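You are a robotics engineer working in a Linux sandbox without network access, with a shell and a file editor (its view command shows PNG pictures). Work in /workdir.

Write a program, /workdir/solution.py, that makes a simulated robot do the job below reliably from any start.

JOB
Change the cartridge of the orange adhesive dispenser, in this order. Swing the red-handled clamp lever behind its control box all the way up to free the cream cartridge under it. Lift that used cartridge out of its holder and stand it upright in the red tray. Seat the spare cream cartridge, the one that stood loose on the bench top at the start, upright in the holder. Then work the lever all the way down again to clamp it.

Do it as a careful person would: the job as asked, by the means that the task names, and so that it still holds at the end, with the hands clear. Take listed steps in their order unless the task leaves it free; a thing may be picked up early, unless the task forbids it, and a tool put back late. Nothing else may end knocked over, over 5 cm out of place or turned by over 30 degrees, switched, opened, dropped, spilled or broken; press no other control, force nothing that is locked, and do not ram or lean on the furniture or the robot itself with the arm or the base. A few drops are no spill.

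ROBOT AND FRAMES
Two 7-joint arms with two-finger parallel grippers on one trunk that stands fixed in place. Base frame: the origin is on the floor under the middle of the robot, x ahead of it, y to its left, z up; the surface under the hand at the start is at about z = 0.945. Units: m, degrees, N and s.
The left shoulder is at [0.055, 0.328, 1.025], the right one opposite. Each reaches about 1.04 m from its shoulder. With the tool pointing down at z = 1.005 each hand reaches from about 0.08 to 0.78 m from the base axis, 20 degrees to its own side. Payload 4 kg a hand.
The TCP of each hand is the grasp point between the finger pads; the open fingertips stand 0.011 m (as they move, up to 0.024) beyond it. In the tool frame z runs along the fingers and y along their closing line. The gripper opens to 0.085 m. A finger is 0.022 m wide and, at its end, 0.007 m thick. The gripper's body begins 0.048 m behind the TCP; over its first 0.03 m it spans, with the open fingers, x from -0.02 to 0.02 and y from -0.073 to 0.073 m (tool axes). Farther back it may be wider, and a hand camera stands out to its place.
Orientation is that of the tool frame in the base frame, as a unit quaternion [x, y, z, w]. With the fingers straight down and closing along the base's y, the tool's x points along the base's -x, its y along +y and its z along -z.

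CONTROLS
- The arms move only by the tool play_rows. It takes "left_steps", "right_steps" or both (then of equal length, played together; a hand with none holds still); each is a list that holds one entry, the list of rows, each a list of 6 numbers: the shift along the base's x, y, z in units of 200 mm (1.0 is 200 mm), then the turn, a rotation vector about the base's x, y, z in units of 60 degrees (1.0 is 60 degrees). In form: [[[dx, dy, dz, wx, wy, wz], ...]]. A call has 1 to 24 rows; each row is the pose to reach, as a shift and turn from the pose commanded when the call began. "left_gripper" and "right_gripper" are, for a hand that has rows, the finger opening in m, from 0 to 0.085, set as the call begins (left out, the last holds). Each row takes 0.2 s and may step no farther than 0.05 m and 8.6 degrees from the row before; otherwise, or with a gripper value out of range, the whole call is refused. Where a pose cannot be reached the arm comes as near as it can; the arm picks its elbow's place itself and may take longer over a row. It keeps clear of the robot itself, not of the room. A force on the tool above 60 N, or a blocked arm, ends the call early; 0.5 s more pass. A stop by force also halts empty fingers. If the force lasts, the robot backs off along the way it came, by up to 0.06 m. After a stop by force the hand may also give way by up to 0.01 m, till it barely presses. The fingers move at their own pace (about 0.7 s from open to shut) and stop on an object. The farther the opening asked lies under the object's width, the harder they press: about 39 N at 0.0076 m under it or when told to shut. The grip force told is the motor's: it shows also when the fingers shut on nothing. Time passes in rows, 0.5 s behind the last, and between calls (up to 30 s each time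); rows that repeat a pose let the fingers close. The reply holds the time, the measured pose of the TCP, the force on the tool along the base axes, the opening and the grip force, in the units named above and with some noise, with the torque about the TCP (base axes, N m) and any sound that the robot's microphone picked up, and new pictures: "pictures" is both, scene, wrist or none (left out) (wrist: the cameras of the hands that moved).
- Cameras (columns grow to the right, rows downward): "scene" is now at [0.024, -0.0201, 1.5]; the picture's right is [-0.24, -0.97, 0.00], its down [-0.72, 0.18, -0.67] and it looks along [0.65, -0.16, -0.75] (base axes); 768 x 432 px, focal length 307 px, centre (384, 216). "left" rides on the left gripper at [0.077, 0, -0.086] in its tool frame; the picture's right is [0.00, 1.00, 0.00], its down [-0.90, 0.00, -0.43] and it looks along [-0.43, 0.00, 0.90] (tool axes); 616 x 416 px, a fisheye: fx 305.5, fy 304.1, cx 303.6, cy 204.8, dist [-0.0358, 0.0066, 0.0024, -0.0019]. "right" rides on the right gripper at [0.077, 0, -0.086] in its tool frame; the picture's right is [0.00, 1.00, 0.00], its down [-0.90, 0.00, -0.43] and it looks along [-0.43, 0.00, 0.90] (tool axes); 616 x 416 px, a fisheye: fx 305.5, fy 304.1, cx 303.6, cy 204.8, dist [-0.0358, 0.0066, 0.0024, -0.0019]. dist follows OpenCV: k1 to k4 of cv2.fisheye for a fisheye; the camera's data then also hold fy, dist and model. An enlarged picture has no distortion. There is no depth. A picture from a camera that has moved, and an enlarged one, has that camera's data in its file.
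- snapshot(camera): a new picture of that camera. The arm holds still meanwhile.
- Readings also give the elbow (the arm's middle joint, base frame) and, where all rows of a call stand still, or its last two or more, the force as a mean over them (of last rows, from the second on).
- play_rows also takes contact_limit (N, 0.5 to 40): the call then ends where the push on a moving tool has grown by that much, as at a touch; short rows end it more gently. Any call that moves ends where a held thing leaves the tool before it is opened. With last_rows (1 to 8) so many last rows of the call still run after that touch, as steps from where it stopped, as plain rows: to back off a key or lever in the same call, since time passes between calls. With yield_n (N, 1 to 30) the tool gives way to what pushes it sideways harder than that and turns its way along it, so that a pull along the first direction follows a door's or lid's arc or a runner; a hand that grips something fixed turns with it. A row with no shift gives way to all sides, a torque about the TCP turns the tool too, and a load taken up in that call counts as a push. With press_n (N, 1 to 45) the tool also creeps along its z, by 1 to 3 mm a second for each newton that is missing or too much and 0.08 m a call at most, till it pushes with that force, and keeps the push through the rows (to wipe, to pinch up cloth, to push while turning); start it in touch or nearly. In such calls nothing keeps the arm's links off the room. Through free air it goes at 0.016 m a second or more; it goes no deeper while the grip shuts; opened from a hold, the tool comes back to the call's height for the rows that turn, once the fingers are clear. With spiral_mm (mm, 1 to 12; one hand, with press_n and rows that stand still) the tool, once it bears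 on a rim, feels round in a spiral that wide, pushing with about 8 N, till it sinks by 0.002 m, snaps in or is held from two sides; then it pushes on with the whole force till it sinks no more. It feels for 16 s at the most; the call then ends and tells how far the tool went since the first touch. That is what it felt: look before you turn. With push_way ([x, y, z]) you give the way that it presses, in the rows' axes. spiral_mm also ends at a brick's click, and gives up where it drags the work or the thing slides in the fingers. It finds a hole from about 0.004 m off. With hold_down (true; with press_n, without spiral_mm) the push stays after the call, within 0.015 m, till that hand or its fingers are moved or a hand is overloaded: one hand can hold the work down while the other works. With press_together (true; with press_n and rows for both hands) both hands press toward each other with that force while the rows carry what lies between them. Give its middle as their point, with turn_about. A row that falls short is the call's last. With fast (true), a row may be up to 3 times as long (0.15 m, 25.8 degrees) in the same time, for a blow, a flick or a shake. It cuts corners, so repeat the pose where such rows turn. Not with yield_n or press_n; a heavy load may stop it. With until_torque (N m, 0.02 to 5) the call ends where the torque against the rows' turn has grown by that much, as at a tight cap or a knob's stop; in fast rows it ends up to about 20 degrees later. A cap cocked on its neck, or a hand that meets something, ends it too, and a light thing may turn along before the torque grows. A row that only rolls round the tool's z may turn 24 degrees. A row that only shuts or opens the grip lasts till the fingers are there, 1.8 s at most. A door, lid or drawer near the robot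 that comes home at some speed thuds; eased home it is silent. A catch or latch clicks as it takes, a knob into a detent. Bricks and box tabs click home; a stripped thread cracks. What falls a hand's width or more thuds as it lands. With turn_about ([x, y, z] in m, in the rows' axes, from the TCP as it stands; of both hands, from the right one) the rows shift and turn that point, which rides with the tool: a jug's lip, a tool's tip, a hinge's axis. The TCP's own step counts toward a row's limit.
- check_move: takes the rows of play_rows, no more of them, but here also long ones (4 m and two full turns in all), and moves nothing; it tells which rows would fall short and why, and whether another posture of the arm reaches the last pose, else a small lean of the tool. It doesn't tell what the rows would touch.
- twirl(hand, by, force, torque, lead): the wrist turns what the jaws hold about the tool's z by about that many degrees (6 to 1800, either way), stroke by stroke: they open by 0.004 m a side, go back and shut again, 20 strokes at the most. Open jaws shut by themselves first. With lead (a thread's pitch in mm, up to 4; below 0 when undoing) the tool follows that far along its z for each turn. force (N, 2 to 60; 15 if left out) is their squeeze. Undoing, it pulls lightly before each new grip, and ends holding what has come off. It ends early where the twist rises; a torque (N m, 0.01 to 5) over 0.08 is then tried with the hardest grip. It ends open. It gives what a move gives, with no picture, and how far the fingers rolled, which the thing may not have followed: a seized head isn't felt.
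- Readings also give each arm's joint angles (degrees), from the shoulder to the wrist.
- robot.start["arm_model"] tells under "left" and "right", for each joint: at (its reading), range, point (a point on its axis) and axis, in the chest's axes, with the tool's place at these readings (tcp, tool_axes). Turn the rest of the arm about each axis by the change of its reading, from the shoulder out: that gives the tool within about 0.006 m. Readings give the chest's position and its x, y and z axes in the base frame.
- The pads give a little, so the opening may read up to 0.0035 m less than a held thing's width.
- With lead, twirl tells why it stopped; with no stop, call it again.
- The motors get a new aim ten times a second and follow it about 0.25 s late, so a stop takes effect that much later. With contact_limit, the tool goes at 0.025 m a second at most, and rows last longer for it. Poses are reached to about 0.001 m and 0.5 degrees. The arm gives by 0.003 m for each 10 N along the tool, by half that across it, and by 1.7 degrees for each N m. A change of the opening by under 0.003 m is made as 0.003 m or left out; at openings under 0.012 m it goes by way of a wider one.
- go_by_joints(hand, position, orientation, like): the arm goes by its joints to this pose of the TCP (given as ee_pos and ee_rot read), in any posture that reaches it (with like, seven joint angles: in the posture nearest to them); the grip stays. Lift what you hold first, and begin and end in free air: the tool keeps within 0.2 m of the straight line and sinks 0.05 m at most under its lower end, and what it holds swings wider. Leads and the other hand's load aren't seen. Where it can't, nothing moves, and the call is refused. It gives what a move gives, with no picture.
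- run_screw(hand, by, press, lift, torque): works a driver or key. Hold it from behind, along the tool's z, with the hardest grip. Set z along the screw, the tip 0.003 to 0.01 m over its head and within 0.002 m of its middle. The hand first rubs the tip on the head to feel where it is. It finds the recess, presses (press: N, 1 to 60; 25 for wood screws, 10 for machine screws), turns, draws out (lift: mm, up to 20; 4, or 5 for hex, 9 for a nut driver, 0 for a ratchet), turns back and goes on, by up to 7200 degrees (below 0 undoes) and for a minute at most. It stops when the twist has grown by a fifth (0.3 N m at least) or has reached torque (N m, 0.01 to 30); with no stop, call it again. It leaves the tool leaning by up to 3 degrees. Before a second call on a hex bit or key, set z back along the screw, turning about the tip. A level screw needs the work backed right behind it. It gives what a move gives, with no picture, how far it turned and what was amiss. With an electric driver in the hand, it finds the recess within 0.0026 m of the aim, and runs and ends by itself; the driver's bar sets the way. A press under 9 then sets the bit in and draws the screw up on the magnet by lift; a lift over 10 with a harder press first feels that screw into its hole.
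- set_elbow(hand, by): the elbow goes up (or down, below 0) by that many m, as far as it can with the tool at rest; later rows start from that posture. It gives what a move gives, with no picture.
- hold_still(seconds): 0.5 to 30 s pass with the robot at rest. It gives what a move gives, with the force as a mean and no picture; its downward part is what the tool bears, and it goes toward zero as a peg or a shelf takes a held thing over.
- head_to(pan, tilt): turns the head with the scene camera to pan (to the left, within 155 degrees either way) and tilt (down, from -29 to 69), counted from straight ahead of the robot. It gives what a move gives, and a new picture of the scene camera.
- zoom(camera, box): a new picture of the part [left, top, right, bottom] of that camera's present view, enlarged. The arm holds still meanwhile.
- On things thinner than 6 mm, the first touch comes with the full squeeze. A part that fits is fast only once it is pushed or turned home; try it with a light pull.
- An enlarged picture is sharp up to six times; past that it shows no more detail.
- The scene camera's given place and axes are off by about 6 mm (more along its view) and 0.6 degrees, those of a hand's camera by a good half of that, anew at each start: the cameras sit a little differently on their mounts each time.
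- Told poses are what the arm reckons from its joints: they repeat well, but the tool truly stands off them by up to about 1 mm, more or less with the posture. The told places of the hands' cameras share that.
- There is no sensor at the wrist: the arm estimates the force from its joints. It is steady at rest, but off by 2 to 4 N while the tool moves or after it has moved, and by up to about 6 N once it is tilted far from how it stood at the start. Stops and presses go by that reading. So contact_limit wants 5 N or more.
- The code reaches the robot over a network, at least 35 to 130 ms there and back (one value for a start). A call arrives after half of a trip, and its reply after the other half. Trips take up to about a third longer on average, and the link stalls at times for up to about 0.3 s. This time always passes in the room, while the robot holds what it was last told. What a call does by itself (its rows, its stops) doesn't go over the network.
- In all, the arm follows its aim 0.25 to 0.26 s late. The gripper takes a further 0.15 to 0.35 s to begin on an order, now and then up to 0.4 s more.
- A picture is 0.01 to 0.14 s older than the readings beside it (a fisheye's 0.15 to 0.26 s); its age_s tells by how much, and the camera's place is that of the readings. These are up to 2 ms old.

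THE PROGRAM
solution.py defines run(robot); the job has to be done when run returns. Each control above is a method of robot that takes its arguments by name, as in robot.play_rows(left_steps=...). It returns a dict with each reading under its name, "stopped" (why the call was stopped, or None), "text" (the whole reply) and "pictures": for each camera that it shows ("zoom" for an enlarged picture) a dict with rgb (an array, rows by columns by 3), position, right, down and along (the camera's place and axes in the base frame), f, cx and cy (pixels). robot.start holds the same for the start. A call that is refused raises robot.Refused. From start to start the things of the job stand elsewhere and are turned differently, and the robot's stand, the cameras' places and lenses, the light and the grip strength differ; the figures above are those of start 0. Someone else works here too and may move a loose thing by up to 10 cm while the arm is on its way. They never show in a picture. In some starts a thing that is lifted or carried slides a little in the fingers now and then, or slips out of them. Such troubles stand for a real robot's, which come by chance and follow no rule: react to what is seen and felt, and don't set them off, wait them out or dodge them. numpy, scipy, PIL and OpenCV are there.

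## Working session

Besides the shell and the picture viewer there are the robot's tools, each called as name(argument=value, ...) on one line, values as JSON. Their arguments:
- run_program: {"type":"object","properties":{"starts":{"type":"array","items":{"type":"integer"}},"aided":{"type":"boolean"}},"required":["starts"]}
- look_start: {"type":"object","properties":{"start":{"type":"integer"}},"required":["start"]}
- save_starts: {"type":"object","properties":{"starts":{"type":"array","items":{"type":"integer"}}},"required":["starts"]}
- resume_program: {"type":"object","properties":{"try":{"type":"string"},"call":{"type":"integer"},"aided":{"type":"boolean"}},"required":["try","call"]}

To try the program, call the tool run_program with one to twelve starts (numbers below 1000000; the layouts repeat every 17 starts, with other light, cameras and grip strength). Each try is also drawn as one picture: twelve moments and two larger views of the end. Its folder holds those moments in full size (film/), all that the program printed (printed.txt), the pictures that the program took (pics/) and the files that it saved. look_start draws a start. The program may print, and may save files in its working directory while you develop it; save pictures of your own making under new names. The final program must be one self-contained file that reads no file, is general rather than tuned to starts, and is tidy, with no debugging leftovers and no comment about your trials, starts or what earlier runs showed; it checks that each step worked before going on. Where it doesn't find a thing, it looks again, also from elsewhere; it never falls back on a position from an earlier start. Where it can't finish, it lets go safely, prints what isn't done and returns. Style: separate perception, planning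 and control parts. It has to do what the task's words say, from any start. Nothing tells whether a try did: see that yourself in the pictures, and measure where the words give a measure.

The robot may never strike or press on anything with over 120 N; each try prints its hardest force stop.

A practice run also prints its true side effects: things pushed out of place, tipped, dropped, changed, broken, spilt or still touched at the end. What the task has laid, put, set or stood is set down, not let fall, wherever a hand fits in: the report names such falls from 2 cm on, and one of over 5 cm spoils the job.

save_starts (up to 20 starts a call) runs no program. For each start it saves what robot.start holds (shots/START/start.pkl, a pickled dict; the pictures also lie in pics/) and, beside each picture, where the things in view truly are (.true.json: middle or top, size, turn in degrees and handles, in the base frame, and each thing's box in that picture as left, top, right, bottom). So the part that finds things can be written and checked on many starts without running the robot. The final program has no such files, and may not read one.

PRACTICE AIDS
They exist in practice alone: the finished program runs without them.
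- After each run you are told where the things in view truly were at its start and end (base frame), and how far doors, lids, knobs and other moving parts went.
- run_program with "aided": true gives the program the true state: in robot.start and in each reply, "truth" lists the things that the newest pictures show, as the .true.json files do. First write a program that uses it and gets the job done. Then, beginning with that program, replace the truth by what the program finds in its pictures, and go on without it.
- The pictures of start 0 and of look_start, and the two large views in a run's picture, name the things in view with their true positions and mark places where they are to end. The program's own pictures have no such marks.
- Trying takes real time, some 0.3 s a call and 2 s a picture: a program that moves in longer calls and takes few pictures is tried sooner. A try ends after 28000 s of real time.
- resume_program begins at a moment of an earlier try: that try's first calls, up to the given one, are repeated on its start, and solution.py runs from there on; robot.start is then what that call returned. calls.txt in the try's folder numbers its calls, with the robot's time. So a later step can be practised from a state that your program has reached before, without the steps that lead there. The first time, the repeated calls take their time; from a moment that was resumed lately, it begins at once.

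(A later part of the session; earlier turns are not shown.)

```bash
cd /workdir; cat src/f_job.py
```

```text
# ======================================================================================
# The job
# ======================================================================================

STEPS = ["swing the lever up", "stand the used cartridge in the tray", "seat the spare cartridge", "clamp it"]
MOST_STEPS, LEVER_TOLERANCE = 30, 2
NARROW = 0.008          # with less room than this the hand feels its way

# Where each hand waits, with joint angles that tell the arm's posture there.
LEFT_PARKED, LEFT_POSTURE = Pose([-0.285, 0.917, 1.25], hand_rotation(120, 35, 90)), [-120, 30, 0, 40, 0, 77, 90]
HOME, HOME_POSTURE = Pose([0.35, -0.22, 1.235], hand_rotation(-10, 10)), [25, 0, 0, 80, 5, 100, 145]

# Hand poses for the first looks, and for close looks at the dispenser (in its frame).
SURVEY = [Pose([x, y, 1.22], hand_rotation(-5, lean)) for x, y, lean in
          [(0.40, -0.18, 22), (0.40, 0.0, 22), (0.38, 0.16, 22), (0.32, -0.05, 10), (0.40, -0.34, 22), (0.47, -0.15, 28)]]
CLOSE_LOOKS = [Pose([-0.09, 0, 0.28], hand_rotation(0, 28)), Pose([-0.06, -0.11, 0.28], hand_rotation(15, 30, -100))]

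# Places to look at, in the dispenser's frame: the bench in front of it, and the nooks around it.
BENCH_PLACES = np.array([[-0.38, y, 0] for y in (0.20, -0.05, 0.40, -0.25, 0.08, 0.30, -0.15)])
NOOKS = np.array([[-0.06, -0.10, 0], [-0.08, 0.04, 0], [0.10, -0.05, 0], [-0.10, 0.20, 0.05], [-0.20, -0.15, 0],
                  [-0.20, -0.30, 0.07], [0.0, -0.28, 0], [-0.15, 0.38, 0], [-0.18, 0, 0.18]])
EITHER_SIDE = np.array([-0.05 * Y, 0.05 * Y])


class Job:
    """Carries out the steps; each one looks before it acts and checks its result."""

    def __init__(self, robot):
        self.arm, self.idle_arm = Arm(robot, "right"), Arm(robot, "left")
        self.scene, self.mount = None, np.zeros(6)
        self.held, self.grip, self.tried = None, None, []
        self.surveyed, self.lever_raised, self.set_down, self.tray_checked = False, False, set(), False

    # ---- looking and getting about

    def look(self):
        """A view from where the hand is; if it holds a cartridge, that is measured too."""
        view = View(self.arm.picture(), self.arm.pose, self.arm.opening, self.mount)
        if self.held:
            expected = squared(self.grip) if self.arm.opening < CARTRIDGE_WIDTH + 0.003 else self.grip
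            grip = find_grip(view.behind(self.scene.pockets()), expected)
            if grip is None:
                raise Setback("the cartridge cannot be made out in the fingers")
            self.grip, self.scene.cartridges[self.held] = grip, view.tool @ grip
            view = view.behind(placed(CARTRIDGE, view.tool @ grip))
        return view.behind(self.scene.housings()) if self.scene else view

    def space(self):
        """The room that the hand has, with what it holds."""
        points = hand_points(round(self.arm.opening, 3))
        if self.held:
            points = np.vstack([points, load_points(self.grip, slides=(0, 0.012))])
        return Space(points, self.scene.obstacles(without=self.held))

    def travel(self, goal, onward=()):
        """Goes to the goal if there is a clear way from which the arm also reaches the onward poses."""
        arm, space = self.arm, self.space()
        ways = routes(arm.pose, goal, space, floor=self.scene.bench + (0.33 if self.scene.lost else 0.16))
        way = next((way for way in itertools.islice(ways, 3) if arm.reaches([*way, *onward])), None)
        if way is None:
            return False
        legs = [(space.room(between(start, end, 0.015, 6)) < NARROW, end) for start, end in zip([arm.pose, *way], way)]
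        for narrow, group in itertools.groupby(legs, key=lambda leg: leg[0]):
            arm.follow([end for _, end in group], carefully=narrow)
        return True

    def go_home(self):
        """Brings the empty hand up and back, and the arm into its usual posture."""
        if self.travel(HOME) or self.travel(raised(self.arm.pose, HOME.p[2])):
            self.arm.change_posture(HOME, HOME_POSTURE)
        else:
            self.arm.back_off()

    def looks_at(self, targets):
        """Yields a view of each target that the hand can get a sight of."""
        for target in targets:
            lowest = self.scene.bench + (0.35 if self.scene.lost else 0.29)
            poses = viewpoints(self.scene, target, self.arm.pose, self.space(), lowest)
            if any(self.travel(pose) for pose in itertools.islice(poses, 6)):
                yield self.look()

    def line_up(self, plans_from, observe):
        """Brings the hand to where the best plan begins, anew until a look from there confirms that plan."""
        last = None
        for looks in itertools.count():
            plans = itertools.islice(plans_from(last.ready if last else self.arm.pose), 16)
            plan = next((plan for plan in plans if self.travel(plan.ready, [plan.work, plan.after])), None)
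            if plan is None:
                raise Setback("the hand finds no clear way")
            if looks == 4 or (last and plan.work.near(last.work, 0.015, 8)):
                return plan
            last = plan
            observe()

    # ---- finding things

    def survey(self):
        for arm, pose, posture in [(self.idle_arm, LEFT_PARKED, LEFT_POSTURE), (self.arm, HOME, HOME_POSTURE)]:
            arm.follow([Pose([*arm.pose.p[:2], pose.p[2]], arm.pose.R)])
            arm.change_posture(pose, posture)
        self.scene, views = None, []
        for pose in SURVEY:
            self.arm.follow([pose])
            views.append(self.look())
            station = find_station(views) if len(views) > 1 else None
            if station:
                self.scene = Scene(station)
                break
        else:
            raise Failure("the dispenser with its clamped cartridge was not found")
        views = [view.behind(self.scene.housings()) for view in views]
        self.find_loose_things(list(views))
        self.measure_station(views)
        self.surveyed = True

    def find_loose_things(self, views):
        scene = self.scene
        for view in self.looks_at(scene.station(BENCH_PLACES)):
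            views.append(view)
            if not scene.update_tray([view]):
                scene.update_tray(views)
            for pose in scene.new_cartridges(views, standing=True) or scene.new_cartridges([view], standing=True):
                if apart(pose, scene.station) > 0.08:
                    scene.cartridges.setdefault("spare", pose)
            if scene.tray and "spare" in scene.cartridges:
                return
        raise Failure("the spare cartridge was not found" if scene.tray else "the tray was not found")

    def measure_station(self, views):
        """Fixes the dispenser's pose, and with it the camera's mounting, from close by."""
        scene = self.scene
        for pose in [*(scene.station @ look for look in CLOSE_LOOKS), on_handle(scene.station, 0).backed(STANDOFF)]:
            if self.travel(raised(pose, pose.p[2])):
                views.append(self.look())
                fit = fit_station(views, scene.station, self.mount)
                if fit.support < 0.5:
                    raise Setback("the dispenser does not look as expected")
                scene.station, self.mount = fit.value
                scene.cartridges["used"] = scene.station

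    def see_tray(self, views=()):
        """Measures the tray anew, from the given views or else from wherever it shows."""
        scene = self.scene
        others = self.looks_at([scene.tray.p, *scene.station(BENCH_PLACES)])
        if not any(scene.update_tray([view]) for view in itertools.chain(views, others)):
            raise Failure("the tray was not found again")

    def see_cartridge(self, name, views=()):
        """Measures a cartridge anew, from the given views or else from above; if it does not show, it is lost."""
        scene = self.scene
        others = self.looks_at(scene.cartridges[name](CARTRIDGE_MIDDLE) + EITHER_SIDE)
        if not any(scene.update_cartridge(name, view) for view in itertools.chain(views, others)):
            scene.lost.add(name)
            raise Setback(f"the {name} cartridge is not where it was")

    def search(self):
        """Looks round for the lost cartridges, however they lie, and closely at each that shows."""
        scene, views, found = self.scene, [], []
        for name in set(scene.cartridges) - scene.lost:
            if scene.lever > LEVER_UP / 2:
                self.see_cartridge(name)
        last = np.array([*scene.cartridges[min(scene.lost)](CARTRIDGE_MIDDLE)[:2], scene.bench + 0.03])
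        places = sorted(scene.station(np.vstack([BENCH_PLACES, NOOKS])), key=lambda place: length(place - last))
        for view in self.looks_at([last, *places]):
            views.append(view)
            for hint in scene.new_cartridges(views[-3:], standing=False, besides=found)[:2]:
                if len(found) < len(scene.lost):
                    close = list(self.looks_at(hint(CARTRIDGE_MIDDLE) + EITHER_SIDE))
                    found += scene.new_cartridges([*close, view], standing=False, besides=found)[:1]
            if len(found) >= len(scene.lost):
                scene.identify(found)
                return self.see_tray()
        raise Failure(f"the {' and the '.join(scene.lost)} cartridge was not found again")

    # ---- the lever

    def see_lever(self):
        """Measures the lever's angle from in front of its handle, or else from further off."""
        scene = self.scene
        for angle, distance in [(scene.lever, STANDOFF), (scene.lever, 1.6 * STANDOFF), (LEVER_UP / 2, 2 * STANDOFF)]:
            if self.travel(on_handle(scene.station, angle).backed(distance)):
                seen = lever_angle(self.look(), scene.station)
                if seen is not None:
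                    scene.lever = seen
                    return
        raise Setback("the lever cannot be made out")

    def swing_lever(self, target):
        """Leads the handle between loosely shut fingers along its arc and presses it against the stop."""
        arm, scene = self.arm, self.scene
        arm.set_fingers(AROUND_HANDLE)
        self.see_lever()
        for push in (10, 20, 30, 40):
            if abs(scene.lever - target) < LEVER_TOLERANCE:
                return
            start, way = scene.lever, np.sign(target - scene.lever)
            at_handle = on_handle(scene.station, start)
            if not self.travel(at_handle.backed(STANDOFF), [at_handle]):
                raise Setback("the hand finds no clear way to the lever")
            if arm.feel(at_handle, 12):
                arm.set_fingers(CAGING_HANDLE)
                if arm.play([on_handle(scene.station, angle) for angle in np.arange(start, target - 6 * way, 3 * way)]):
                    arm.play([on_handle(scene.station, target + way * past) for past in range(-4, 9, 2)
                              if way * (target - start) + past > 0], contact_limit=push)
                arm.set_fingers(AROUND_HANDLE)
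                scene.lever = target
            arm.back_off()
            self.see_lever()
        if abs(scene.lever - target) >= LEVER_TOLERANCE:
            raise Failure(f"the lever stays at {scene.lever:.0f} degrees")

    # ---- the cartridges

    def pick(self, name):
        arm, scene = self.arm, self.scene
        earlier = list(self.tried)

        def plans_from(start):
            for plan in graspings(scene, name, start, earlier):
                self.tried.append(plan.work)
                yield plan

        arm.set_fingers(AROUND_CARTRIDGE)
        plan = self.line_up(plans_from, lambda: self.see_cartridge(name, [self.look()]))
        if plan.opening != AROUND_CARTRIDGE:
            arm.set_fingers(plan.opening)
        expected = plan.work.inverse() @ scene.cartridges[name]
        grip = arm.feel(plan.work, 10) and find_grip(self.look().behind(scene.pockets()), expected)
        between_fingers = grip and length(grip(0.1 * Z) - expected(0.1 * Z)) < 0.008
        if not (between_fingers and arm.grasp(widest=np.ptp(load_points(expected)[:, 1]))):
            arm.set_fingers(plan.opening)
            arm.back_off()
            raise Setback(f"the fingers did not get round the {name} cartridge")
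        self.held, self.grip = name, grip
        self.set_down.discard(name)
        if not arm.feel(plan.work.shifted((plan.after.p - plan.work.p) * 0.7), 25):
            self.let_go()
            raise Setback(f"the {name} cartridge does not come free")
        arm.follow([plan.after])
        self.look()

    def placings(self, start, stages):
        """The best few plans of each stage for the cartridge in the hand."""
        space = Space(hand_points(AROUND_CARTRIDGE), self.scene.obstacles(without=self.held))
        for stage in stages:
            yield from itertools.islice(placings(space, self.grip, start, destinations(self.scene, self.held, stage)), 5)

    def put(self, name):
        """Sets the held cartridge where it belongs, or on a free spot if this grip does not allow that."""
        arm, scene = self.arm, self.scene

        def observe():
            view = self.look()
            if name == "used" and length((view.tool.p - scene.tray.p)[:2]) < 0.08:
                self.see_tray([view])

        for _ in range(4):
            plan = self.line_up(lambda start: self.placings(start, STAGES), observe)
            target = plan.work @ self.grip
            arm.feel(plan.work.shifted(-0.012 * Z), 8)
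            self.look()
            reached = scene.cartridges[name]
            if (reached(CARTRIDGE_MIDDLE) - target(CARTRIDGE_MIDDLE))[2] < 0.005 and reached.gap(target)[1] < 8:
                self.set_down.add(name)
                self.let_go()
                return self.see_cartridge(name, [self.look()])
            arm.follow([plan.ready])
        raise Setback(f"the {name} cartridge does not go down into its place")

    def let_go(self):
        name, self.held = self.held, None
        self.scene.cartridges[name] = upright_if_nearly(self.arm.pose @ self.grip)
        self.arm.set_fingers(AROUND_CARTRIDGE)
        self.arm.back_off()

    def free_hand(self):
        """After a setback: lowers what the hand still holds till it rests, lets go, and forgets where it is."""
        arm, scene = self.arm, self.scene
        if self.held is None:
            return
        try:
            if arm.loaded:
                any(self.travel(plan.ready, [plan.work]) for plan in self.placings(arm.pose, STAGES[1:]))
            if arm.squeezes:
                arm.feel(Pose([*arm.pose.p[:2], scene.bench + 0.03], arm.pose.R), 8)
        except Setback as setback:
            print(f"Setback: {setback}.")
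        scene.lost.add(self.held)
        self.let_go()

    # ---- the whole

    def placed_well(self, name):
        return name in self.set_down and self.scene.in_place(name)

    def advance(self):
        """Does the first thing that is still to do; false if there is none."""
        scene = self.scene
        if not self.surveyed:
            self.survey()
        elif scene.lost:
            self.search()
        elif not self.placed_well("spare") and abs(scene.lever - LEVER_UP) >= LEVER_TOLERANCE:
            self.swing_lever(LEVER_UP)
        elif not (self.placed_well("used") and self.placed_well("spare")):
            self.lever_raised = True
            name = "spare" if self.placed_well("used") else "used"
            self.pick(name)
            self.put(name)
        elif abs(scene.lever) >= LEVER_TOLERANCE:
            self.swing_lever(0)
        elif not self.tray_checked:
            self.see_tray()
            self.see_cartridge("used", [self.look()])
            self.tray_checked = True
        else:
            return False
        return True

    def work(self):
        upset = False
        for _ in range(MOST_STEPS):
            try:
                if self.scene and (upset or self.arm.twisted):
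                    self.free_hand()
                    self.go_home()
                upset = False
                if not self.advance():
                    return
            except Setback as setback:
                print(f"Setback: {setback}.")
                upset = True
        raise Failure("there were too many setbacks")

    def withdraw(self):
        """Leaves the hand empty and clear of the work."""
        if self.scene:
            self.free_hand()
            self.go_home()

    def undone(self):
        done = [self.lever_raised, self.placed_well("used"), self.placed_well("spare"),
                self.placed_well("spare") and abs(self.scene.lever) < LEVER_TOLERANCE]
        return [step for step, finished in zip(STEPS, done) if not finished]


def run(robot):
    job = Job(robot)
    for part in (job.work, job.withdraw):
        try:
            part()
        except (Failure, Setback) as problem:
            print(f"Stopped: {problem}.")
    print(f"Not done: {'; '.join(job.undone())}." if job.undone() else "The cartridge is changed and clamped.")
```

```bash
cd /workdir/dev; cat build.py dbg.py cfg.py drop.py; cat show.sh sum.sh f.sh odd.sh
```

```text
import glob,sys
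src=''.join(open(f).read() for f in sorted(glob.glob('/workdir/src/[a-y]_*.py'))).rstrip()+'\n'
open('/workdir/dev/sol.py','w').write(src)
if len(sys.argv)>1:
    extra=''.join(open('/workdir/dev/'+a).read() for a in sys.argv[1:] if a!='final')
    open('/workdir/solution.py','w').write(src+extra)


# ---- dev harness
import io,builtins,pickle,time,traceback,os
np.set_printoptions(precision=4,suppress=True,linewidth=170)
_OUT=io.StringIO(); _LOG=[]
def dbg(*a): builtins.print(*a,file=_OUT)
def print(*a): builtins.print(*a); dbg('>>>',*a)
def _ps(p): return '%s a%s'%(p.p.round(4),attitude(p).round(0))
class _Spy:
    def __init__(s,r): s.r=r; s.start=r.start; s.Refused=r.Refused; s.truth=None
    def __getattr__(s,k):
        def f(**kw):
            rep=getattr(s.r,k)(**kw)
            if k=='snapshot': s.truth=rep.get('truth')
            elif k=='check_move':
                if 'every row' not in rep['text']: dbg('   check:',rep['text'][:200])
            elif k!='hold_still':
                dbg('   %s t%.1f n%s %s p%s F%s w%s/%s q%s %s %s'%(k[:4],rep['time_s'],len(kw.get('right_steps',[[]])[0]),{a:b for a,b in kw.items() if a in('contact_limit','right_gripper')} or '',rep['right_ee_pos'],rep['right_ft_force'],rep['right_grip_width'],rep['right_finger_force'],np.round(rep['right_joint angles']).astype(int).tolist(),rep['stopped'] or '',rep.get('sound') or ''))
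            return rep
        return f
def _trace(name):
    f=getattr(Job,name)
    def g(self,*a,**k):
        dbg(name,*[x for x in a if isinstance(x,(str,int,float))]); return f(self,*a,**k)
    setattr(Job,name,g)
for _n in 'find_loose_things measure_station search swing_lever pick put let_go free_hand go_home withdraw'.split(): _trace(_n)
_look=Job.look
def _look2(self):
    pic=self.arm.picture; 
    def p():
        d=pic(); e=dict(d); e['png']=cv2.imencode('.png',e.pop('rgb'))[1]; sc=self.scene
        _LOG.append(dict(tag=str(len(_LOG)),pic=e,truth=self.arm.robot.truth,p=self.arm.pose.p,R=self.arm.pose.R,w=self.arm.opening,mount=self.mount.copy(),held=self.held,grip=self.grip and (self.grip.p,self.grip.R),
            scene=sc and dict(station=(sc.station.p,sc.station.R),lever=sc.lever,tray=sc.tray and (sc.tray.p,sc.tray.R),cartridges={k:(v.p,v.R) for k,v in sc.cartridges.items()},lost=set(sc.lost))))
        return d
    self.arm.picture=p
    try: v=_look(self)
    finally: del self.arm.picture
    sc=self.scene; tr=self.arm.robot.truth or []
    dbg('  look',len(_LOG)-1,_ps(v.tool),'| held' if self.held else '',*([self.grip.p.round(4),'tilt %.1f'%(v.tool@self.grip).tilt] if self.held else []),'| T',[(t['centre'],t['tilt']) for t in tr if 'cartridge' in t['name']] if tr else '')
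    return v
Job.look=_look2
def _traces(name):
    f=getattr(Scene,name)
    def g(self,*a,**k):
        t=time.process_time(); r=f(self,*a,**k)
        dbg('  ',name,r if not isinstance(r,list) else [(p(.0725*Z).round(3),round(p.tilt)) for p in r],'%.1fs'%(time.process_time()-t),'' if isinstance(r,list) else (self.tray and self.tray.p.round(3)) if 'tray' in name else {k:(v(.0725*Z).round(4).tolist(),round(v.tilt),round(v.yaw)) for k,v in self.cartridges.items()}); return r
    setattr(Scene,name,g)
for _n in 'update_tray new_cartridges update_cartridge identify'.split(): _traces(_n)
_la=lever_angle
def lever_angle(*a):
    r=_la(*a); dbg('   lever',r); return r
_run=run
def run(robot):
    try: _run(_Spy(robot))
    except Exception: traceback.print_exc(file=_OUT); builtins.print(traceback.format_exc()[-600:])
    finally: pickle.dump(_LOG,open('log.pkl','wb')); open('out.txt','w').write(_OUT.getvalue())
SALT=1; DROP=['used','spare']; DROP_RANGE=(0.12,0.65); MOVE=[]; MOST_STEPS=18

# ---- dev: emulated slips and moved things
_JOB=[]; _drops={}; _moves={}
_init=Job.__init__
def _init2(self,robot):
    _init(self,robot); _JOB.append(self)
    rng=np.random.default_rng(int(robot.start['pictures']['scene']['rgb'].astype(int).sum())+SALT)
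    for n in DROP: _drops.setdefault(n,[]).append(rng.uniform(*DROP_RANGE))
    for n in MOVE: _moves[n]=(turn(Z,rng.uniform(0,360))@X*rng.uniform(0.04,0.10),rng.uniform(-40,40))
    dbg('DROPS',_drops,_moves)
Job.__init__=_init2
_ms=Job.measure_station
def _ms2(self,views):
    _ms(self,views); sc=self.scene
    dbg('left elbow',self.arm.reading['left_elbow'])
    for n,(d,a) in _moves.items():
        if n=='tray': sc.tray=sc.tray.shifted(d)@Pose(R=turn(Z,a))
        else: sc.cartridges[n]=sc.cartridges[n].shifted(d)@Pose(R=turn(Z,a))
Job.measure_station=_ms2
_play=Arm.play
def _play2(self,poses,**o):
    job=_JOB[0]
    if self.loaded and _drops.get(job.held):
        prev=self.pose.p
        for i,p in enumerate(poses):
            _drops[job.held][0]-=length(p.p-prev); prev=p.p
            if _drops[job.held][0]<0:
                del _drops[job.held][0]
                if i>0: _play(self,poses[:i],**o)
                dbg('DROP',job.held,self.pose.p.round(3))
                self.reading=self.robot.play_rows(**self.steps(poses[i:i+3]),right_gripper=0.066)
                self.order('play_rows',**self.steps([self.pose]*2),right_gripper=0.0)
                return _play(self,poses[i+3:] or poses[-1:],**o)
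    return _play(self,poses,**o)
Arm.play=_play2
#!/bin/bash
# show.sh run [from-pattern] [lines]
f=/workdir/runs/$1/out.txt
if [ -n "$2" ]; then n=$(grep -n -m1 -E "$2" $f | cut -d: -f1); n=$((n>${4:-4}?n-${4:-4}:1)); else n=1; fi
tail -n +$n $f | head -n ${3:-60} | sed 's/, /,/g; s/  */ /g; s/array//g; s/ q\[[^]]*\]//; s/stopped in row/stop/; s/(right hand): the force on the tool changed.*//' | cut -c1-230
#!/bin/bash
# sum.sh run : compact story
grep -E "^(DROP|>>>|pick|put|search|swing|left el|Trace|[A-Za-z]*Error)|identify|new_cart|check:" /workdir/runs/$1/out.txt | sed -n '/^left el/,$p' | sed 's/, /,/g; s/  */ /g; s/array//g; s/right hand would fall short: //' | cut -c1-${2:-170} | uniq
sed 's/, /,/g; s/  */ /g; s/array//g; s/stopped in row/stop/; s/(right hand): the force on the tool changed.*//; s/the commanded pose is now.*//; s/right_gripper/g/; s/contact_limit/c/; s/ q\[[^]]*\]//; s/right hand would fall short: //' | grep -v -E "update_tray|^free|^let_go|update_cart|^go_home| go_b " | cut -c1-${1:-190}
grep " ok " $1 | awk '{for(i=1;i<=NF;i++){if($i=="F")F=$(i+1); if($i=="tray"){t=$(i+1);a=$(i+2)}; if($i=="calls")c=$(i+1)}; if(F>50||t>0.015||a>10||c>150||$0~/fixed|lever/)print}' | cut -c1-140
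```

```bash
cd /workdir/dev; cat sim.py; nproc; ls ../runs/013_start56 ../runs/013_start60
```

```text
"""Offline test bench: own shapes, floating hand, stubbed perception."""
import sys,glob,json,time,types,io,builtins,os
os.environ['OMP_NUM_THREADS']=os.environ['OPENBLAS_NUM_THREADS']='1'
import numpy as np, mujoco
src=open('/workdir/dev/sol.py').read().replace('hull = ConvexHull(corners)\n','hull = ConvexHull(corners); self.corners = hull.points[hull.vertices]\n')
S=types.ModuleType('S'); exec(compile(src,'/workdir/dev/sol.py','exec'),S.__dict__)
globals().update({k:v for k,v in S.__dict__.items() if not k.startswith('__')})
np.set_printoptions(precision=3,suppress=True,linewidth=170)
def layout(n):
    t=json.load(open(glob.glob(f'/workdir/shots/{n}/pics/*scene.true.json')[0])); t=t if isinstance(t,list) else t['things']
    c=[x for x in t if x['name']=='adhesive cartridge']; tr=[x for x in t if x['name']=='hold tray'][0]
    return Pose([*c[0]['centre'][:2],.88]),Pose([*(tr.get('centre') or tr['top'])[:2],.86],turn(Z,tr['yaw']+90)),Pose([*c[1]['centre'][:2],.86],turn(Z,c[1]['yaw']))
fmt=lambda v:' '.join('%.5f'%x for x in np.ravel(v))
quat=lambda R:np.roll(Rotation.from_matrix(R).as_quat(),1)
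class World:
    def __init__(s,n):
        s.station,tray,spare=layout(n); A=[]
        def G(solids,extra=''):
            o=''
            for so in solids:
                c=so.corners; lo,hi=c.min(0),c.max(0)
                if len(c)==8 and np.allclose(np.abs(c-(lo+hi)/2),(hi-lo)/2): o+=f'<geom type="box" pos="{fmt((lo+hi)/2)}" size="{fmt((hi-lo)/2)}" {extra}/>'
                else: A.append(f'<mesh name="m{len(A)}" vertex="{fmt(c)}"/>'); o+=f'<geom type="mesh" mesh="m{len(A)-1}" {extra}/>'
            return o
        B=lambda name,p,inner,m='':f'<body name="{name}" pos="{fmt(p.p)}" quat="{fmt(quat(p.R))}" {m}>{inner}</body>'
        FJ='<freejoint/>'
        fixed=[*JAWS,SEAT,POST,box((-.229,-.133),(-.087,.067),(-.02,.150)),*CONTROL_BOX[1:2],box((-.207,.077),(.083,.297),(-.02,.038)),rod((-.1,.19,.038),(-.1,.19,.054),.082),CURING_PLATE,*KEEP_OUT[:3],KEEP_OUT[5],box((-.51,.3),(-1,1),(-.1,-.02))]
        H='contype="2" conaffinity="1" mass="0.3"'
        fing=''
        for sd in(-1,1):
            pad=box((-.011,.011),sd*np.array([0,.008]),(-.05,0)); link=Solid(np.vstack([grid((-.018,.018),sd*np.array([0.002,.028]),[-.05]),grid((-.018,.018),sd*np.array([0.002,.026]),[-.085])]))
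            fing+=f'<body name="f{sd}" gravcomp="1"><joint name="y{sd}" type="slide" axis="0 {sd} 0" damping="60" armature="1" range="0 .0425"/><joint name="z{sd}" type="slide" axis="0 0 1" damping="200" armature="1"/>'+G([pad],'contype="2" conaffinity="1" mass="0.02" friction="1.2 .02" condim="4" priority="1"')+G([link],'contype="2" conaffinity="1" mass="0.02"')+'</body>'
        xml=B('fixed',s.station,G(fixed))+B('lever',lever_pose(s.station,100),G(LEVER),'mocap="true"')+B('tray',tray,FJ+G([*TRAY_WALLS,box((-.093,.093),(-.063,.063),(0,.004))],'mass="0.04"'))
        for nm,p in(('used',s.station),('spare',spare)): xml+=B(nm,p,FJ+G(CARTRIDGE[:1],'mass="0.25"')+G(CARTRIDGE[1:],'mass="0.005"'))
        xml+=B('aim',HOME,'','mocap="true"')+B('hand',HOME,FJ+G(PALM+HAND_FITTINGS,H)+fing,'gravcomp="1"')
        s.m=mujoco.MjModel.from_xml_string(f'''<mujoco><option timestep="0.002" cone="elliptic" impratio="10" integrator="implicitfast"><flag multiccd="enable"/></option><default><geom friction="0.6" solref="0.008 1"/></default><asset>{''.join(A)}</asset><worldbody><geom type="plane" size="3 3 1"/>{xml}</worldbody>
<equality><weld body1="aim" body2="hand" solref="0.04 1" torquescale="1"/><joint joint1="y-1" joint2="y1" solref="0.005 1"/></equality>
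<actuator><position joint="y1" kp="20000" forcerange="-60 60"/><position joint="z1" kp="20000"/><position joint="z-1" kp="20000"/></actuator></mujoco>''')
        s.d=mujoco.MjData(s.m); s.cmd=HOME; s.ask=OPEN; s.w=OPEN
        for j in('y1','y-1'): s.d.joint(j).qpos=OPEN/2
        s.handb={s.m.body(b).id for b in('hand','f1','f-1')}; s.peak=0; s.hits=set(); s.touch=None
        s.run(HOME,.5)
    def pose(s,b): b=s.d.body(b); return Pose(b.xpos,b.xmat.reshape(3,3))
    def put(s,b,p): a=s.m.jnt_qposadr[s.m.body(b).jntadr[0]]; s.d.qpos[a:a+7]=[*p.p,*quat(p.R)]; mujoco.mj_forward(s.m,s.d)
    @property
    def opening(s): return float(s.d.joint('y1').qpos[0]+s.d.joint('y-1').qpos[0])
    def force(s):
        F=np.zeros(3); f=np.zeros(6); T={}
        for i in range(s.d.ncon):
            c=s.d.contact[i]; b1,b2=s.m.geom_bodyid[c.geom1],s.m.geom_bodyid[c.geom2]; sg=(b2 in s.handb)-(b1 in s.handb)
            if sg:
                mujoco.mj_contactForce(s.m,s.d,i,f); F+=sg*f[:3]@c.frame.reshape(3,3)
                o=s.m.body(b1 if sg>0 else b2).name
                if f[0]>2 and o in('fixed','lever'): s.hits.add(o)
                if f[0]>1: T[o]=s.pose('hand').inverse()(c.pos)
        if length(F)>6: s.touch=T
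        return F
    def run(s,goal,T,limit=None,F0=0):
        n=max(1,int(round(T/.04))); a=s.cmd; rv=rotvec(goal.R@a.R.T); k=s.m.body('aim').mocapid[0]
        for i in range(1,n+1):
            s.cmd=Pose(a.p+(goal.p-a.p)*i/n,turn(rv,i/n)@a.R); s.d.mocap_pos[k]=s.cmd.p; s.d.mocap_quat[k]=quat(s.cmd.R)
            s.w+=np.clip(s.ask-s.w,-.005,.005); s.w=max(s.w,s.opening-.008); tip=.011+.013*np.sqrt(max(0,1-s.opening/OPEN))
            s.d.ctrl[:]=[s.w/2,tip,tip]; mujoco.mj_step(s.m,s.d,20); F=s.force(); s.peak=max(s.peak,length(F))
            if length(F)>60 or (limit and length(F-F0)>limit): return True
def true_reach(p): return .24<length(stretch(p))<.732 and wrist_bend(p)<117 and -305<attitude(p)[2]-heading(p)<35
class Fake:
    class Refused(Exception): pass
    def __init__(s,w,drops,rng): s.w,s.drops,s.rng,s.calls=w,drops,rng,0; s.start=s.read(); s.job=None; s.rest=[]
    def read(s,stopped=None):
        w=s.w; p=w.pose('hand'); s.calls+=1
        return {'right_ee_pos':p.p.tolist(),'right_ee_rot':Rotation.from_matrix(p.R).as_quat().tolist(),'right_grip_width':w.opening,'right_finger_force':30 if w.opening-w.ask>.003 else 0,'right_joint angles':[0,0,0,90,0,90,0],'stopped':stopped,'text':'','right_ft_force':w.force().tolist()}
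    def poses(s,rows): a=s.w.cmd; return [Pose(a.p+np.array(r[:3])*.2,turn(r[3:],60)@a.R) for r in rows[0]]
    def check_move(s,right_steps): return {'text':'every row is in reach' if all(map(true_reach,s.poses(right_steps))) else 'short'}
    def play_rows(s,right_steps,right_gripper=None,contact_limit=None,**o):
        w=s.w; P=s.poses(right_steps); F0=w.force(); stop=None; assert len(P)<=24
        for a,b in zip([w.cmd,*P],P):
            g=a.gap(b)
            if g[0]>.05 or g[1]>8.6: raise s.Refused('step too long')
        if right_gripper is not None:
            w.ask=right_gripper
            if max(w.cmd.gap(p)[0] for p in P)<.003: w.run(w.cmd,.9); F0=w.force()
        for p in P:
            if not true_reach(p) and true_reach(w.cmd): break
            d=length(p.p-w.cmd.p); h=s.job.held
            if h and s.job.arm.loaded and s.drops.get(h):
                s.drops[h][0]-=d
                if s.drops[h][0]<0:
                    del s.drops[h][0]; log('DROP',h,w.cmd.p); w.ask=.062; w.run(p,.2); w.run(Pose(2*p.p-P[max(0,P.index(p)-1)].p,p.R),.2); w.ask=0; w.run(w.cmd,1.5)
                    c=w.pose(h); s.rest.append((h,c)); log('  rests',describe(w,c)); stop='the held thing left the tool'; break
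            if w.run(p,max(.2,d/.025) if contact_limit else .2,contact_limit,F0): stop='force'; w.cmd=w.pose('hand'); break
        w.run(w.cmd,.4)
        if DETAIL or stop=='force': log('    play n%d'%len(P),right_gripper or '',contact_limit or '',w.pose('hand').p,attitude(w.pose('hand')).round(),'w%.4f'%w.opening,stop or '',w.touch if stop else '')
        return s.read(stop)
    def hold_still(s,seconds): s.w.run(s.w.cmd,.2); return s.read()
    def snapshot(s,camera): return {'pictures':{camera:None}}
    def go_by_joints(s,hand,position,orientation,like):
        for p in between(s.w.cmd,Pose(position,Rotation.from_quat(orientation).as_matrix()),.03,6): s.w.run(p,.2)
        return s.read()
def describe(w,c): return 'rel %s tilt %d az %d'%(w.station.inverse()(c(CARTRIDGE_MIDDLE)),c.tilt,np.degrees(np.arctan2(c.R[1,2],c.R[0,2])))
OUT=io.StringIO(); VERB=False; DETAIL=os.environ.get('D')
def log(*a): builtins.print(*a,file=sys.stdout if VERB else OUT)
def stub(w,rng):
    def noisy(p,k=1): return (p@Pose(CARTRIDGE_MIDDLE)).nudged(k*np.r_[rng.normal(0,.0007,3),rng.normal(0,.6,3)])@Pose(-CARTRIDGE_MIDDLE)
    class V:
        def __init__(s,pic,tool,*a): s.tool=tool; s.pose=tool@Pose(CAMERA_PLACE,swing(Z,CAMERA_SIGHT))
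        def behind(s,p): return s
        def faces(s,pt,a=42): return angle_between(pt-s.pose.p,s.pose.R[:,2])<a and length(pt-s.pose.p)<.65
        def shows(s,*a): return True
    def same(p,old):
        return min((p@Pose(R=turn(Z,r)) for r in range(0,360,90)),key=lambda q:q.gap(old)[1])
    def nearest(p): return min((w.pose(n) for n in('used','spare')),key=lambda c:apart(c,p))
    def find_grip(view,expected):
        e=view.tool@expected; c=same(nearest(e),e)
        return view.tool.inverse()@noisy(c,.6) if apart(c,e)<.04 and c.gap(e)[1]<30 else None
    def fit_cartridge(views,guess,spread):
        c=same(nearest(guess),guess)
        return Fit(noisy(c),.9,200) if apart(c,guess)<.02 and c.gap(guess)[1]<20 else None
    def find_cartridges(views,bench,fixtures,standing):
        return [upright_if_nearly(noisy(c)) for c in(w.pose('used'),w.pose('spare')) if c.p[2]>.8 and any(v.faces(c(CARTRIDGE_MIDDLE),55) for v in views)
                and clearance(c(CARTRIDGE_MIDDLE),fixtures)>0 and not(standing and(c.tilt>4 or c.p[2]>.875))]
    tray=lambda *a:Pose([*w.pose('tray').p[:2],.86],turn(Z,w.pose('tray').yaw))
    def survey(s): s.scene=S.Scene(w.station); s.scene.tray=tray(); s.scene.cartridges['spare']=w.pose('spare'); s.surveyed=True; s.scene.lever=100
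    def swing_lever(s,t): s.scene.lever=t; w.d.mocap_pos[w.m.body('lever').mocapid[0]]=lever_pose(w.station,0).p+(t<50)*Z
    S.View,S.find_grip,S.fit_cartridge,S.find_cartridges,S.fit_tray,S.Job.survey,S.Job.swing_lever=V,find_grip,fit_cartridge,find_cartridges,tray,survey,swing_lever
    S.print=lambda *a:log('>>>',*a)
def trace(name):
    f=getattr(S.Job,name,None)
    def g(s,*a,**k):
        w=s.arm.robot.w; log(name,*[x for x in a if isinstance(x,str)],'|',describe(w,w.pose(a[0])) if a and a[0] in('used','spare') else '',('grip %s slant %d hand %s'%(s.grip.p,180-s.grip.tilt,attitude(s.arm.pose).round())) if s.held else ''); return f(s,*a,**k)
    if f: setattr(S.Job,name,g)
for n in('pick','put','search','shove'): trace(n)
_g=S.graspings
def graspings(sc,name,start,tried):
    n=0
    for p in _g(sc,name,start,tried):
        n+=1; g=p.work.inverse()@sc.cartridges[name]
        if DETAIL: log('   grasp plan slant %d h %.3f'%(180-g.tilt,g.inverse().p[2]),attitude(p.work).round(),p.opening,p.after.p-p.work.p)
        yield p
    log('   grasp plans exhausted after',n)
S.graspings=graspings
S.MOST_STEPS=int(os.environ.get("STEPS",14))
def trial(seed,both=False):
    global OUT; OUT=io.StringIO()
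    rng=np.random.default_rng(seed); w=World(seed%17); stub(w,rng); t=time.process_time(); tray0=w.pose('tray'); sp=w.pose('spare')
    name=('used','spare')[seed//17%2]; r=Fake(w,{name:[rng.uniform(.03,.75)]},rng); job=r.job=S.Job(r); err=''
    for part in(job.work,job.withdraw):
        try: part()
        except(S.Failure,S.Setback) as e: err=err or str(e); log('STOP',e)
    u,s_,tr=w.pose('used'),w.pose('spare'),w.pose('tray'); f=tr.inverse()(u.p)
    ok=u.tilt<3 and np.all(np.abs(f)<[.07,.04,.008]) and s_.tilt<3 and length(s_.p-w.station.p)<.008 and job.scene.lever==0
    tg=tr.gap(tray0); floor=min(u.p[2],s_.p[2])<.5
    return dict(seed=seed,ok=bool(ok),floor=bool(floor),tray=(round(tg[0],3),round(tg[1])),err=err,rest=[(n,describe(w,c)) for n,c in r.rest],calls=r.calls,cpu=round(time.process_time()-t),peak=round(w.peak),hits=w.hits,log=OUT.getvalue(),w=w,job=job)
def _t(seed):
    r=trial(seed); del r['w'],r['job']; return r
def line(r): return ' '.join(map(str,[r['seed'],'ok' if r['ok'] else 'FLOOR' if r['floor'] else 'FAIL',*(r['rest'][0] if r['rest'] else '-'),'tray',float(r['tray'][0]),r['tray'][1],'calls',r['calls'],'cpu',r['cpu'],'F',r['peak'],*r['hits'],r['err'][:30]]))
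if __name__=='__main__':
    a=sys.argv[1:]
    if a[0]=='v':
        VERB=True; print(line(trial(int(a[1]))))
    else:
        import multiprocessing as mp,pickle
        seeds=range(int(a[1]),int(a[2])) if a[0]=='r' else map(int,a[1:]); R=[]
        with mp.Pool(2) as P:
            for r in P.imap_unordered(_t,seeds):
                R.append(r); os.makedirs('simlog',exist_ok=True); open(f'simlog/{r["seed"]}.txt','w').write(r['log']+line(r)+'\n'); print(line(r),flush=True)
        D=[r for r in R if r['rest']]; print('dropped',len(D),'ok',sum(r['ok'] for r in D),'floor',sum(r['floor'] for r in D),'undropped ok',sum(r['ok'] for r in R if not r['rest']),'of',len(R)-len(D))
2
../runs/013_start56:
calls.txt
film
film.png
log.pkl
out.txt
pics
printed.txt
solution.py

../runs/013_start60:
calls.txt
film
film.png
log.pkl
out.txt
pics
printed.txt
solution.py
```

```bash
cd /workdir/dev; ./show.sh 013_start60 "^pick" 110 0
```

```text
pick used
 play t82.8 n2 {'right_gripper': 0.08} p[0.7501,-0.0684,1.2441] F[-1.7,2.2,-1.1] w0.08/0.1 
 play t87.9 n20 p[0.6157,-0.0588,1.2144] F[0.5,1.0,-1.1] w0.08/0.0 
 play t89.5 n5 p[0.6842,-0.0181,1.0613] F[-1.3,0.6,-0.4] w0.08/0.1 
 look 8 [ 0.684 -0.0184 1.0614] a[ -0. -20. 0.] | T [([0.71,-0.02,0.952],0),([0.322,-0.067,0.932],0)]
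 update_cartridge True 0.1s {'used': ([0.7095,-0.0188,0.9521],0,0),'spare': ([0.319,-0.0679,0.9365],0,8)}
 play t92.1 n1 p[0.6842,-0.0194,1.0612] F[-1.2,1.4,-0.9] w0.08/0.0 
 play t95.7 n15 {'contact_limit': 10} p[0.7088,-0.0188,0.992] F[0.2,1.3,1.0] w0.08/0.0 
 look 9 [ 0.709 -0.0184 0.9929] a[ 0. -20. 0.] | T [([0.71,-0.02,0.952],0),([0.322,-0.067,0.932],0)]
 play t99.2 n2 {'right_gripper': 0.0} p[0.7091,-0.0186,0.9929] F[0.0,0.7,1.0] w0.056/22.6 
 play t102.8 n9 {'contact_limit': 25} p[0.71,-0.0189,1.0341] F[-0.3,0.3,-0.5] w0.0467/0.5 
 play t104.1 n1 p[0.7099,-0.0208,1.036] F[-0.5,-0.3,-1.6] w0.0392/22.4 stop 1 (right hand): the held thing left the tool; the commanded pose is now the measured one 
>>> Setback: the cartridge slipped out of the fingers.
free_hand
 play t105.4 n20 {'contact_limit': 8} p[0.7098,-0.0219,1.0357] F[-0.1,0.9,-2.1] w0.0392/21.8 stop 3 
let_go
 play t107.0 n2 {'right_gripper': 0.08} p[0.7103,-0.0203,1.0353] F[0.0,0.7,-1.1] w0.0808/0.0 
 play t108.4 n4 p[0.6843,-0.0203,1.106] F[-0.4,1.6,-0.8] w0.0808/0.1 
go_home
 play t112.5 n16 p[0.3495,-0.2203,1.2353] F[1.2,1.4,-0.5] w0.0808/0.2 
 go_b t113.5 n0 p[0.3501,-0.2199,1.2353] F[1.2,1.3,-0.6] w0.0808/0.1 
search
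 play t115.3 n5 p[0.3059,-0.1202,1.2531] F[1.0,0.5,-0.3] w0.0808/0.0 
 look 10 [ 0.3064 -0.1213 1.2532] a[-0. 0. 13.] | T [([0.713,-0.018,0.952],0),([0.322,-0.067,0.932],0)]
 update_cartridge True 0.1s {'used': ([0.7111,-0.0228,0.9947],0,0),'spare': ([0.3207,-0.0668,0.9353],0,9)}
 play t118.7 n6 p[0.4853,-0.0555,1.2218] F[-2.0,1.1,-1.4] w0.0808/0.0 
 look 11 [ 0.4858 -0.0555 1.222 ] a[ 5. -30. 8.] | T [([0.713,-0.018,0.952],0),([0.322,-0.067,0.932],0)]
 new_cartridges [(([ 0.697,-0.019, 0.96 ]),4)] 1.8s 
 play t123.0 n2 p[0.5238,-0.0908,1.227] F[-1.6,1.4,-2.2] w0.0808/0.1 
 look 12 [ 0.5238 -0.0908 1.2271] a[ 4. -30. 7.] | T [([0.713,-0.018,0.952],0),([0.322,-0.067,0.932],0)]
 play t125.6 n3 p[0.525,0.0028,1.227] F[-0.4,-1.5,-1.3] w0.0808/0.1 
 look 13 [0.5247 0.0023 1.2273] a[ 5. -29. 10.] | T [([0.713,-0.018,0.952],0),([0.322,-0.067,0.932],0)]
 new_cartridges [(([ 0.711,-0.017, 0.953]),0)] 4.3s 
 identify None 0.0s {'used': ([0.711,-0.0171,0.9529],0,0),'spare': ([0.3207,-0.0668,0.9353],0,9)}
 play t134.7 n9 p[0.2738,0.1699,1.1713] F[-1.4,1.1,0.9] w0.0808/0.0 
 look 14 [0.2737 0.1699 1.1713] a[ 5. -14. 20.] | T [([0.713,-0.018,0.952],0),([0.322,-0.067,0.932],0)]
 update_tray True 0.0s [0.364 0.206 0.862]
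pick used
 play t137.8 n2 {'right_gripper': 0.08} p[0.2723,0.1706,1.1715] F[-0.5,0.5,0.7] w0.0808/0.1 
 play t141.6 n14 p[0.6862,-0.011,1.0626] F[-0.5,1.1,-1.1] w0.0808/0.1 
 look 15 [ 0.686 -0.0111 1.0628] a[ -5. -19. -14.] | T [([0.713,-0.018,0.952],0),([0.322,-0.067,0.932],0)]
 update_cartridge True 0.1s {'used': ([0.7122,-0.0168,0.9519],0,0),'spare': ([0.3207,-0.0668,0.9353],0,9)}
 play t144.2 n1 p[0.6875,-0.0103,1.0616] F[-0.6,0.3,-0.4] w0.0808/0.1 
 play t147.9 n15 {'contact_limit': 10} p[0.7126,-0.0168,0.991] F[-0.3,0.9,0.2] w0.0808/0.1 
 look 16 [ 0.7125 -0.0166 0.9914] a[ -5. -19. -15.] | T [([0.713,-0.018,0.952],0),([0.322,-0.067,0.932],0)]
 play t151.2 n2 {'right_gripper': 0.0} p[0.7122,-0.0165,0.9932] F[-2.0,-0.5,3.1] w0.0595/20.0 
 play t155.4 n9 {'contact_limit': 25} p[0.7138,-0.0166,1.0115] F[-1.8,-1.3,-13.8] w0.0589/22.2 
 play t156.9 n2 p[0.7156,-0.0152,1.0183] F[-3.4,-0.2,-1.5] w0.0584/22.3 stop 2 (right hand): the arm was blocked; the commanded pose is now the measured one 
>>> Setback: the arm was stopped (stop 2 (right hand): the arm was blocked; the commanded pose is now the measured one).
free_hand
 play t173.2 n1 {'contact_limit': 20} p[0.7108,-0.0159,1.0155] F[-0.1,1.5,-9.0] w0.0584/21.5 
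DROP used [ 0.711 -0.016 1.016]
 play t174.4 n3 {'right_gripper': 0.066} p[0.6944,-0.0163,1.0575] F[-0.3,0.7,-2.2] w0.0659/0.1 
 play t176.4 n2 {'right_gripper': 0.0} p[0.6944,-0.0164,1.0585] F[-1.1,0.7,-1.8] w0.0/17.6 
>>> Setback: the cartridge slipped out of the fingers.
let_go
 play t178.2 n2 {'right_gripper': 0.08} p[0.6945,-0.0164,1.0585] F[-1.1,0.7,-1.8] w0.08/0.1 
 play t179.6 n4 p[0.6614,-0.0134,1.1249] F[1.1,1.1,-1.8] w0.08/0.0 
go_home
 play t183.6 n16 p[0.3497,-0.2198,1.236] F[-0.7,1.5,-1.8] w0.08/0.0 
 go_b t184.9 n0 p[0.3501,-0.2195,1.2349] F[-0.9,1.9,-0.7] w0.08/0.1 
search
 play t186.8 n5 p[0.3069,-0.1198,1.252] F[0.9,0.1,-1.7] w0.08/0.1 
 look 17 [ 0.3069 -0.1205 1.2522] a[ 0. 0. 13.] | T [([0.71,-0.019,0.952],0),([0.322,-0.067,0.932],0)]
 update_cartridge True 0.1s {'used': ([0.6987,-0.0157,1.019],7,3),'spare': ([0.321,-0.067,0.9347],0,9)}
 play t191.1 n10 p[0.4804,-0.0267,1.2267] F[-2.0,0.1,-2.1] w0.08/0.1 
 look 18 [ 0.4798 -0.0264 1.2268] a[ 4. -30. -36.] | T [([0.71,-0.019,0.952],0),([0.322,-0.067,0.932],0)]
 new_cartridges [(([ 0.669,-0.017, 0.983]),76)] 2.1s 
 play t196.2 n4 p[0.6013,-0.0784,1.2203] F[-1.8,1.1,-0.3] w0.08/0.0 
 look 19 [ 0.6013 -0.0784 1.2201] a[ 2. -15. -37.] | T [([0.71,-0.019,0.952],0),([0.322,-0.067,0.932],0)]
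 play t199.3 n5 p[0.4931,0.0122,1.2574] F[-1.2,1.1,-0.6] w0.08/0.0 
 look 20 [0.493 0.0122 1.2571] a[ 6. -29. -35.] | T [([0.71,-0.019,0.952],0),([0.322,-0.067,0.932],0)]
 new_cartridges [(([ 0.708,-0.017, 0.953]),0)] 4.8s 
 identify None 0.0s {'used': ([0.7078,-0.0175,0.953],0,2),'spare': ([0.321,-0.067,0.9347],0,9)}
 play t208.2 n10 p[0.2732,0.1734,1.1717] F[0.2,0.0,-0.9] w0.08/0.1 
 look 21 [0.2737 0.1735 1.172 ] a[ 5. -14. 20.] | T [([0.71,-0.019,0.952],0),([0.322,-0.067,0.932],0)]
 update_tray True 0.0s [0.364 0.207 0.862]
pick used
 play t210.6 n2 {'right_gripper': 0.08} p[0.2738,0.1735,1.172] F[-0.2,0.3,-1.1] w0.08/0.1 
 play t214.5 n14 p[0.6832,-0.0255,1.0625] F[-0.4,-0.1,-1.2] w0.08/0.1 
 look 22 [ 0.6828 -0.0254 1.0624] a[ 6. -19. 17.] | T [([0.71,-0.019,0.952],0),([0.322,-0.067,0.932],0)]
 update_cartridge True 0.1s {'used': ([0.7091,-0.0175,0.9521],0,2),'spare': ([0.321,-0.067,0.9347],0,9)}
 play t217.1 n1 p[0.6846,-0.0242,1.0621] F[-1.2,0.6,-1.4] w0.08/0.0 
 play t220.7 n15 {'contact_limit': 10} p[0.7089,-0.0181,0.9912] F[-0.2,0.7,-1.2] w0.08/0.1 
 look 23 [ 0.7087 -0.0182 0.9918] a[ 6. -19. 17.] | T [([0.71,-0.019,0.952],0),([0.322,-0.067,0.932],0)]
 play t224.2 n2 {'right_gripper': 0.0} p[0.7101,-0.0192,0.9927] F[1.2,-1.3,-0.4] w0.0605/21.0 
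 play t228.3 n9 {'contact_limit': 25} p[0.7099,-0.0193,0.9959] F[2.2,-0.1,-2.9] w0.0592/19.6 stop 9 (right hand): the arm was blocked; the commanded pose is now the measured one 
let_go
 play t229.8 n2 {'right_gripper': 0.08} p[0.7095,-0.0195,0.9963] F[-0.6,1.6,-3.1] w0.08/0.2 
 play t231.2 n4 p[0.6861,-0.0241,1.067] F[0.6,0.6,-1.0] w0.08/0.1 
>>> Setback: the used cartridge does not come free.
free_hand
go_home
 play t235.3 n13 p[0.3515,-0.2193,1.2351] F[-0.1,0.9,-0.7] w0.08/0.1 
 go_b t236.6 n0 p[0.3506,-0.2197,1.235] F[0.2,0.8,-0.9] w0.08/0.3 
pick used
 play t238.4 n2 {'right_gripper': 0.08} p[0.3498,-0.22,1.2352] F[0.7,1.3,-1.0] w0.08/0.1 
 play t242.6 n16 p[0.7078,-0.0863,1.0472] F[-3.4,1.1,0.5] w0.08/0.1 
 look 24 [ 0.7076 -0.0866 1.0475] a[ 50. 1. -89.] | T [([0.71,-0.02,0.952],0),([0.322,-0.067,0.932],0)]
 update_cartridge True 0.1s {'used': ([0.7095,-0.0189,0.9534],0,8),'spare': ([0.321,-0.067,0.9347],0,9)}
 play t246.0 n4 p[0.7195,-0.0948,1.0244] F[-2.7,0.1,-1.3] w0.08/0.0 
 look 25 [ 0.7194 -0.0945 1.0246] a[ 64. 8. -82.] | T [([0.71,-0.02,0.952],0),([0.322,-0.067,0.932],0)]
 update_cartridge True 0.1s {'used': ([0.7095,-0.0186,0.9527],0,8),'spare': ([0.321,-0.067,0.9347],0,9)}
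 play t248.6 n1 p[0.7205,-0.0942,1.0239] F[-2.9,-0.6,-0.7] w0.08/0.2 
 play t252.4 n16 {'contact_limit': 10} p[0.7103,-0.0261,0.9919] F[-1.4,-0.4,-1.2] w0.08/0.1 
 look 26 [ 0.7105 -0.0265 0.992 ] a[ 64. 9. -82.] | T [([0.71,-0.02,0.952],0),([0.322,-0.067,0.932],0)]
 play t255.4 n2 {'right_gripper': 0.0} p[0.7105,-0.0265,0.9919] F[-1.6,-0.3,-1.4] w0.056/22.6 
 play t259.0 n9 {'contact_limit': 25} p[0.7112,-0.0269,1.034] F[-2.1,-0.1,-5.7] w0.056/22.6 
 play t260.0 n1 p[0.7105,-0.0261,1.052] F[-2.0,0.2,-4.3] w0.056/22.7 
 look 27 [ 0.7103 -0.026 1.0515] a[ 64. 9. -82.] | held [-0.1115 -0.0004 0.0615] tilt 0.2 | T [([0.71,-0.019,0.997],0),([0.322,-0.067,0.932],0)]
```

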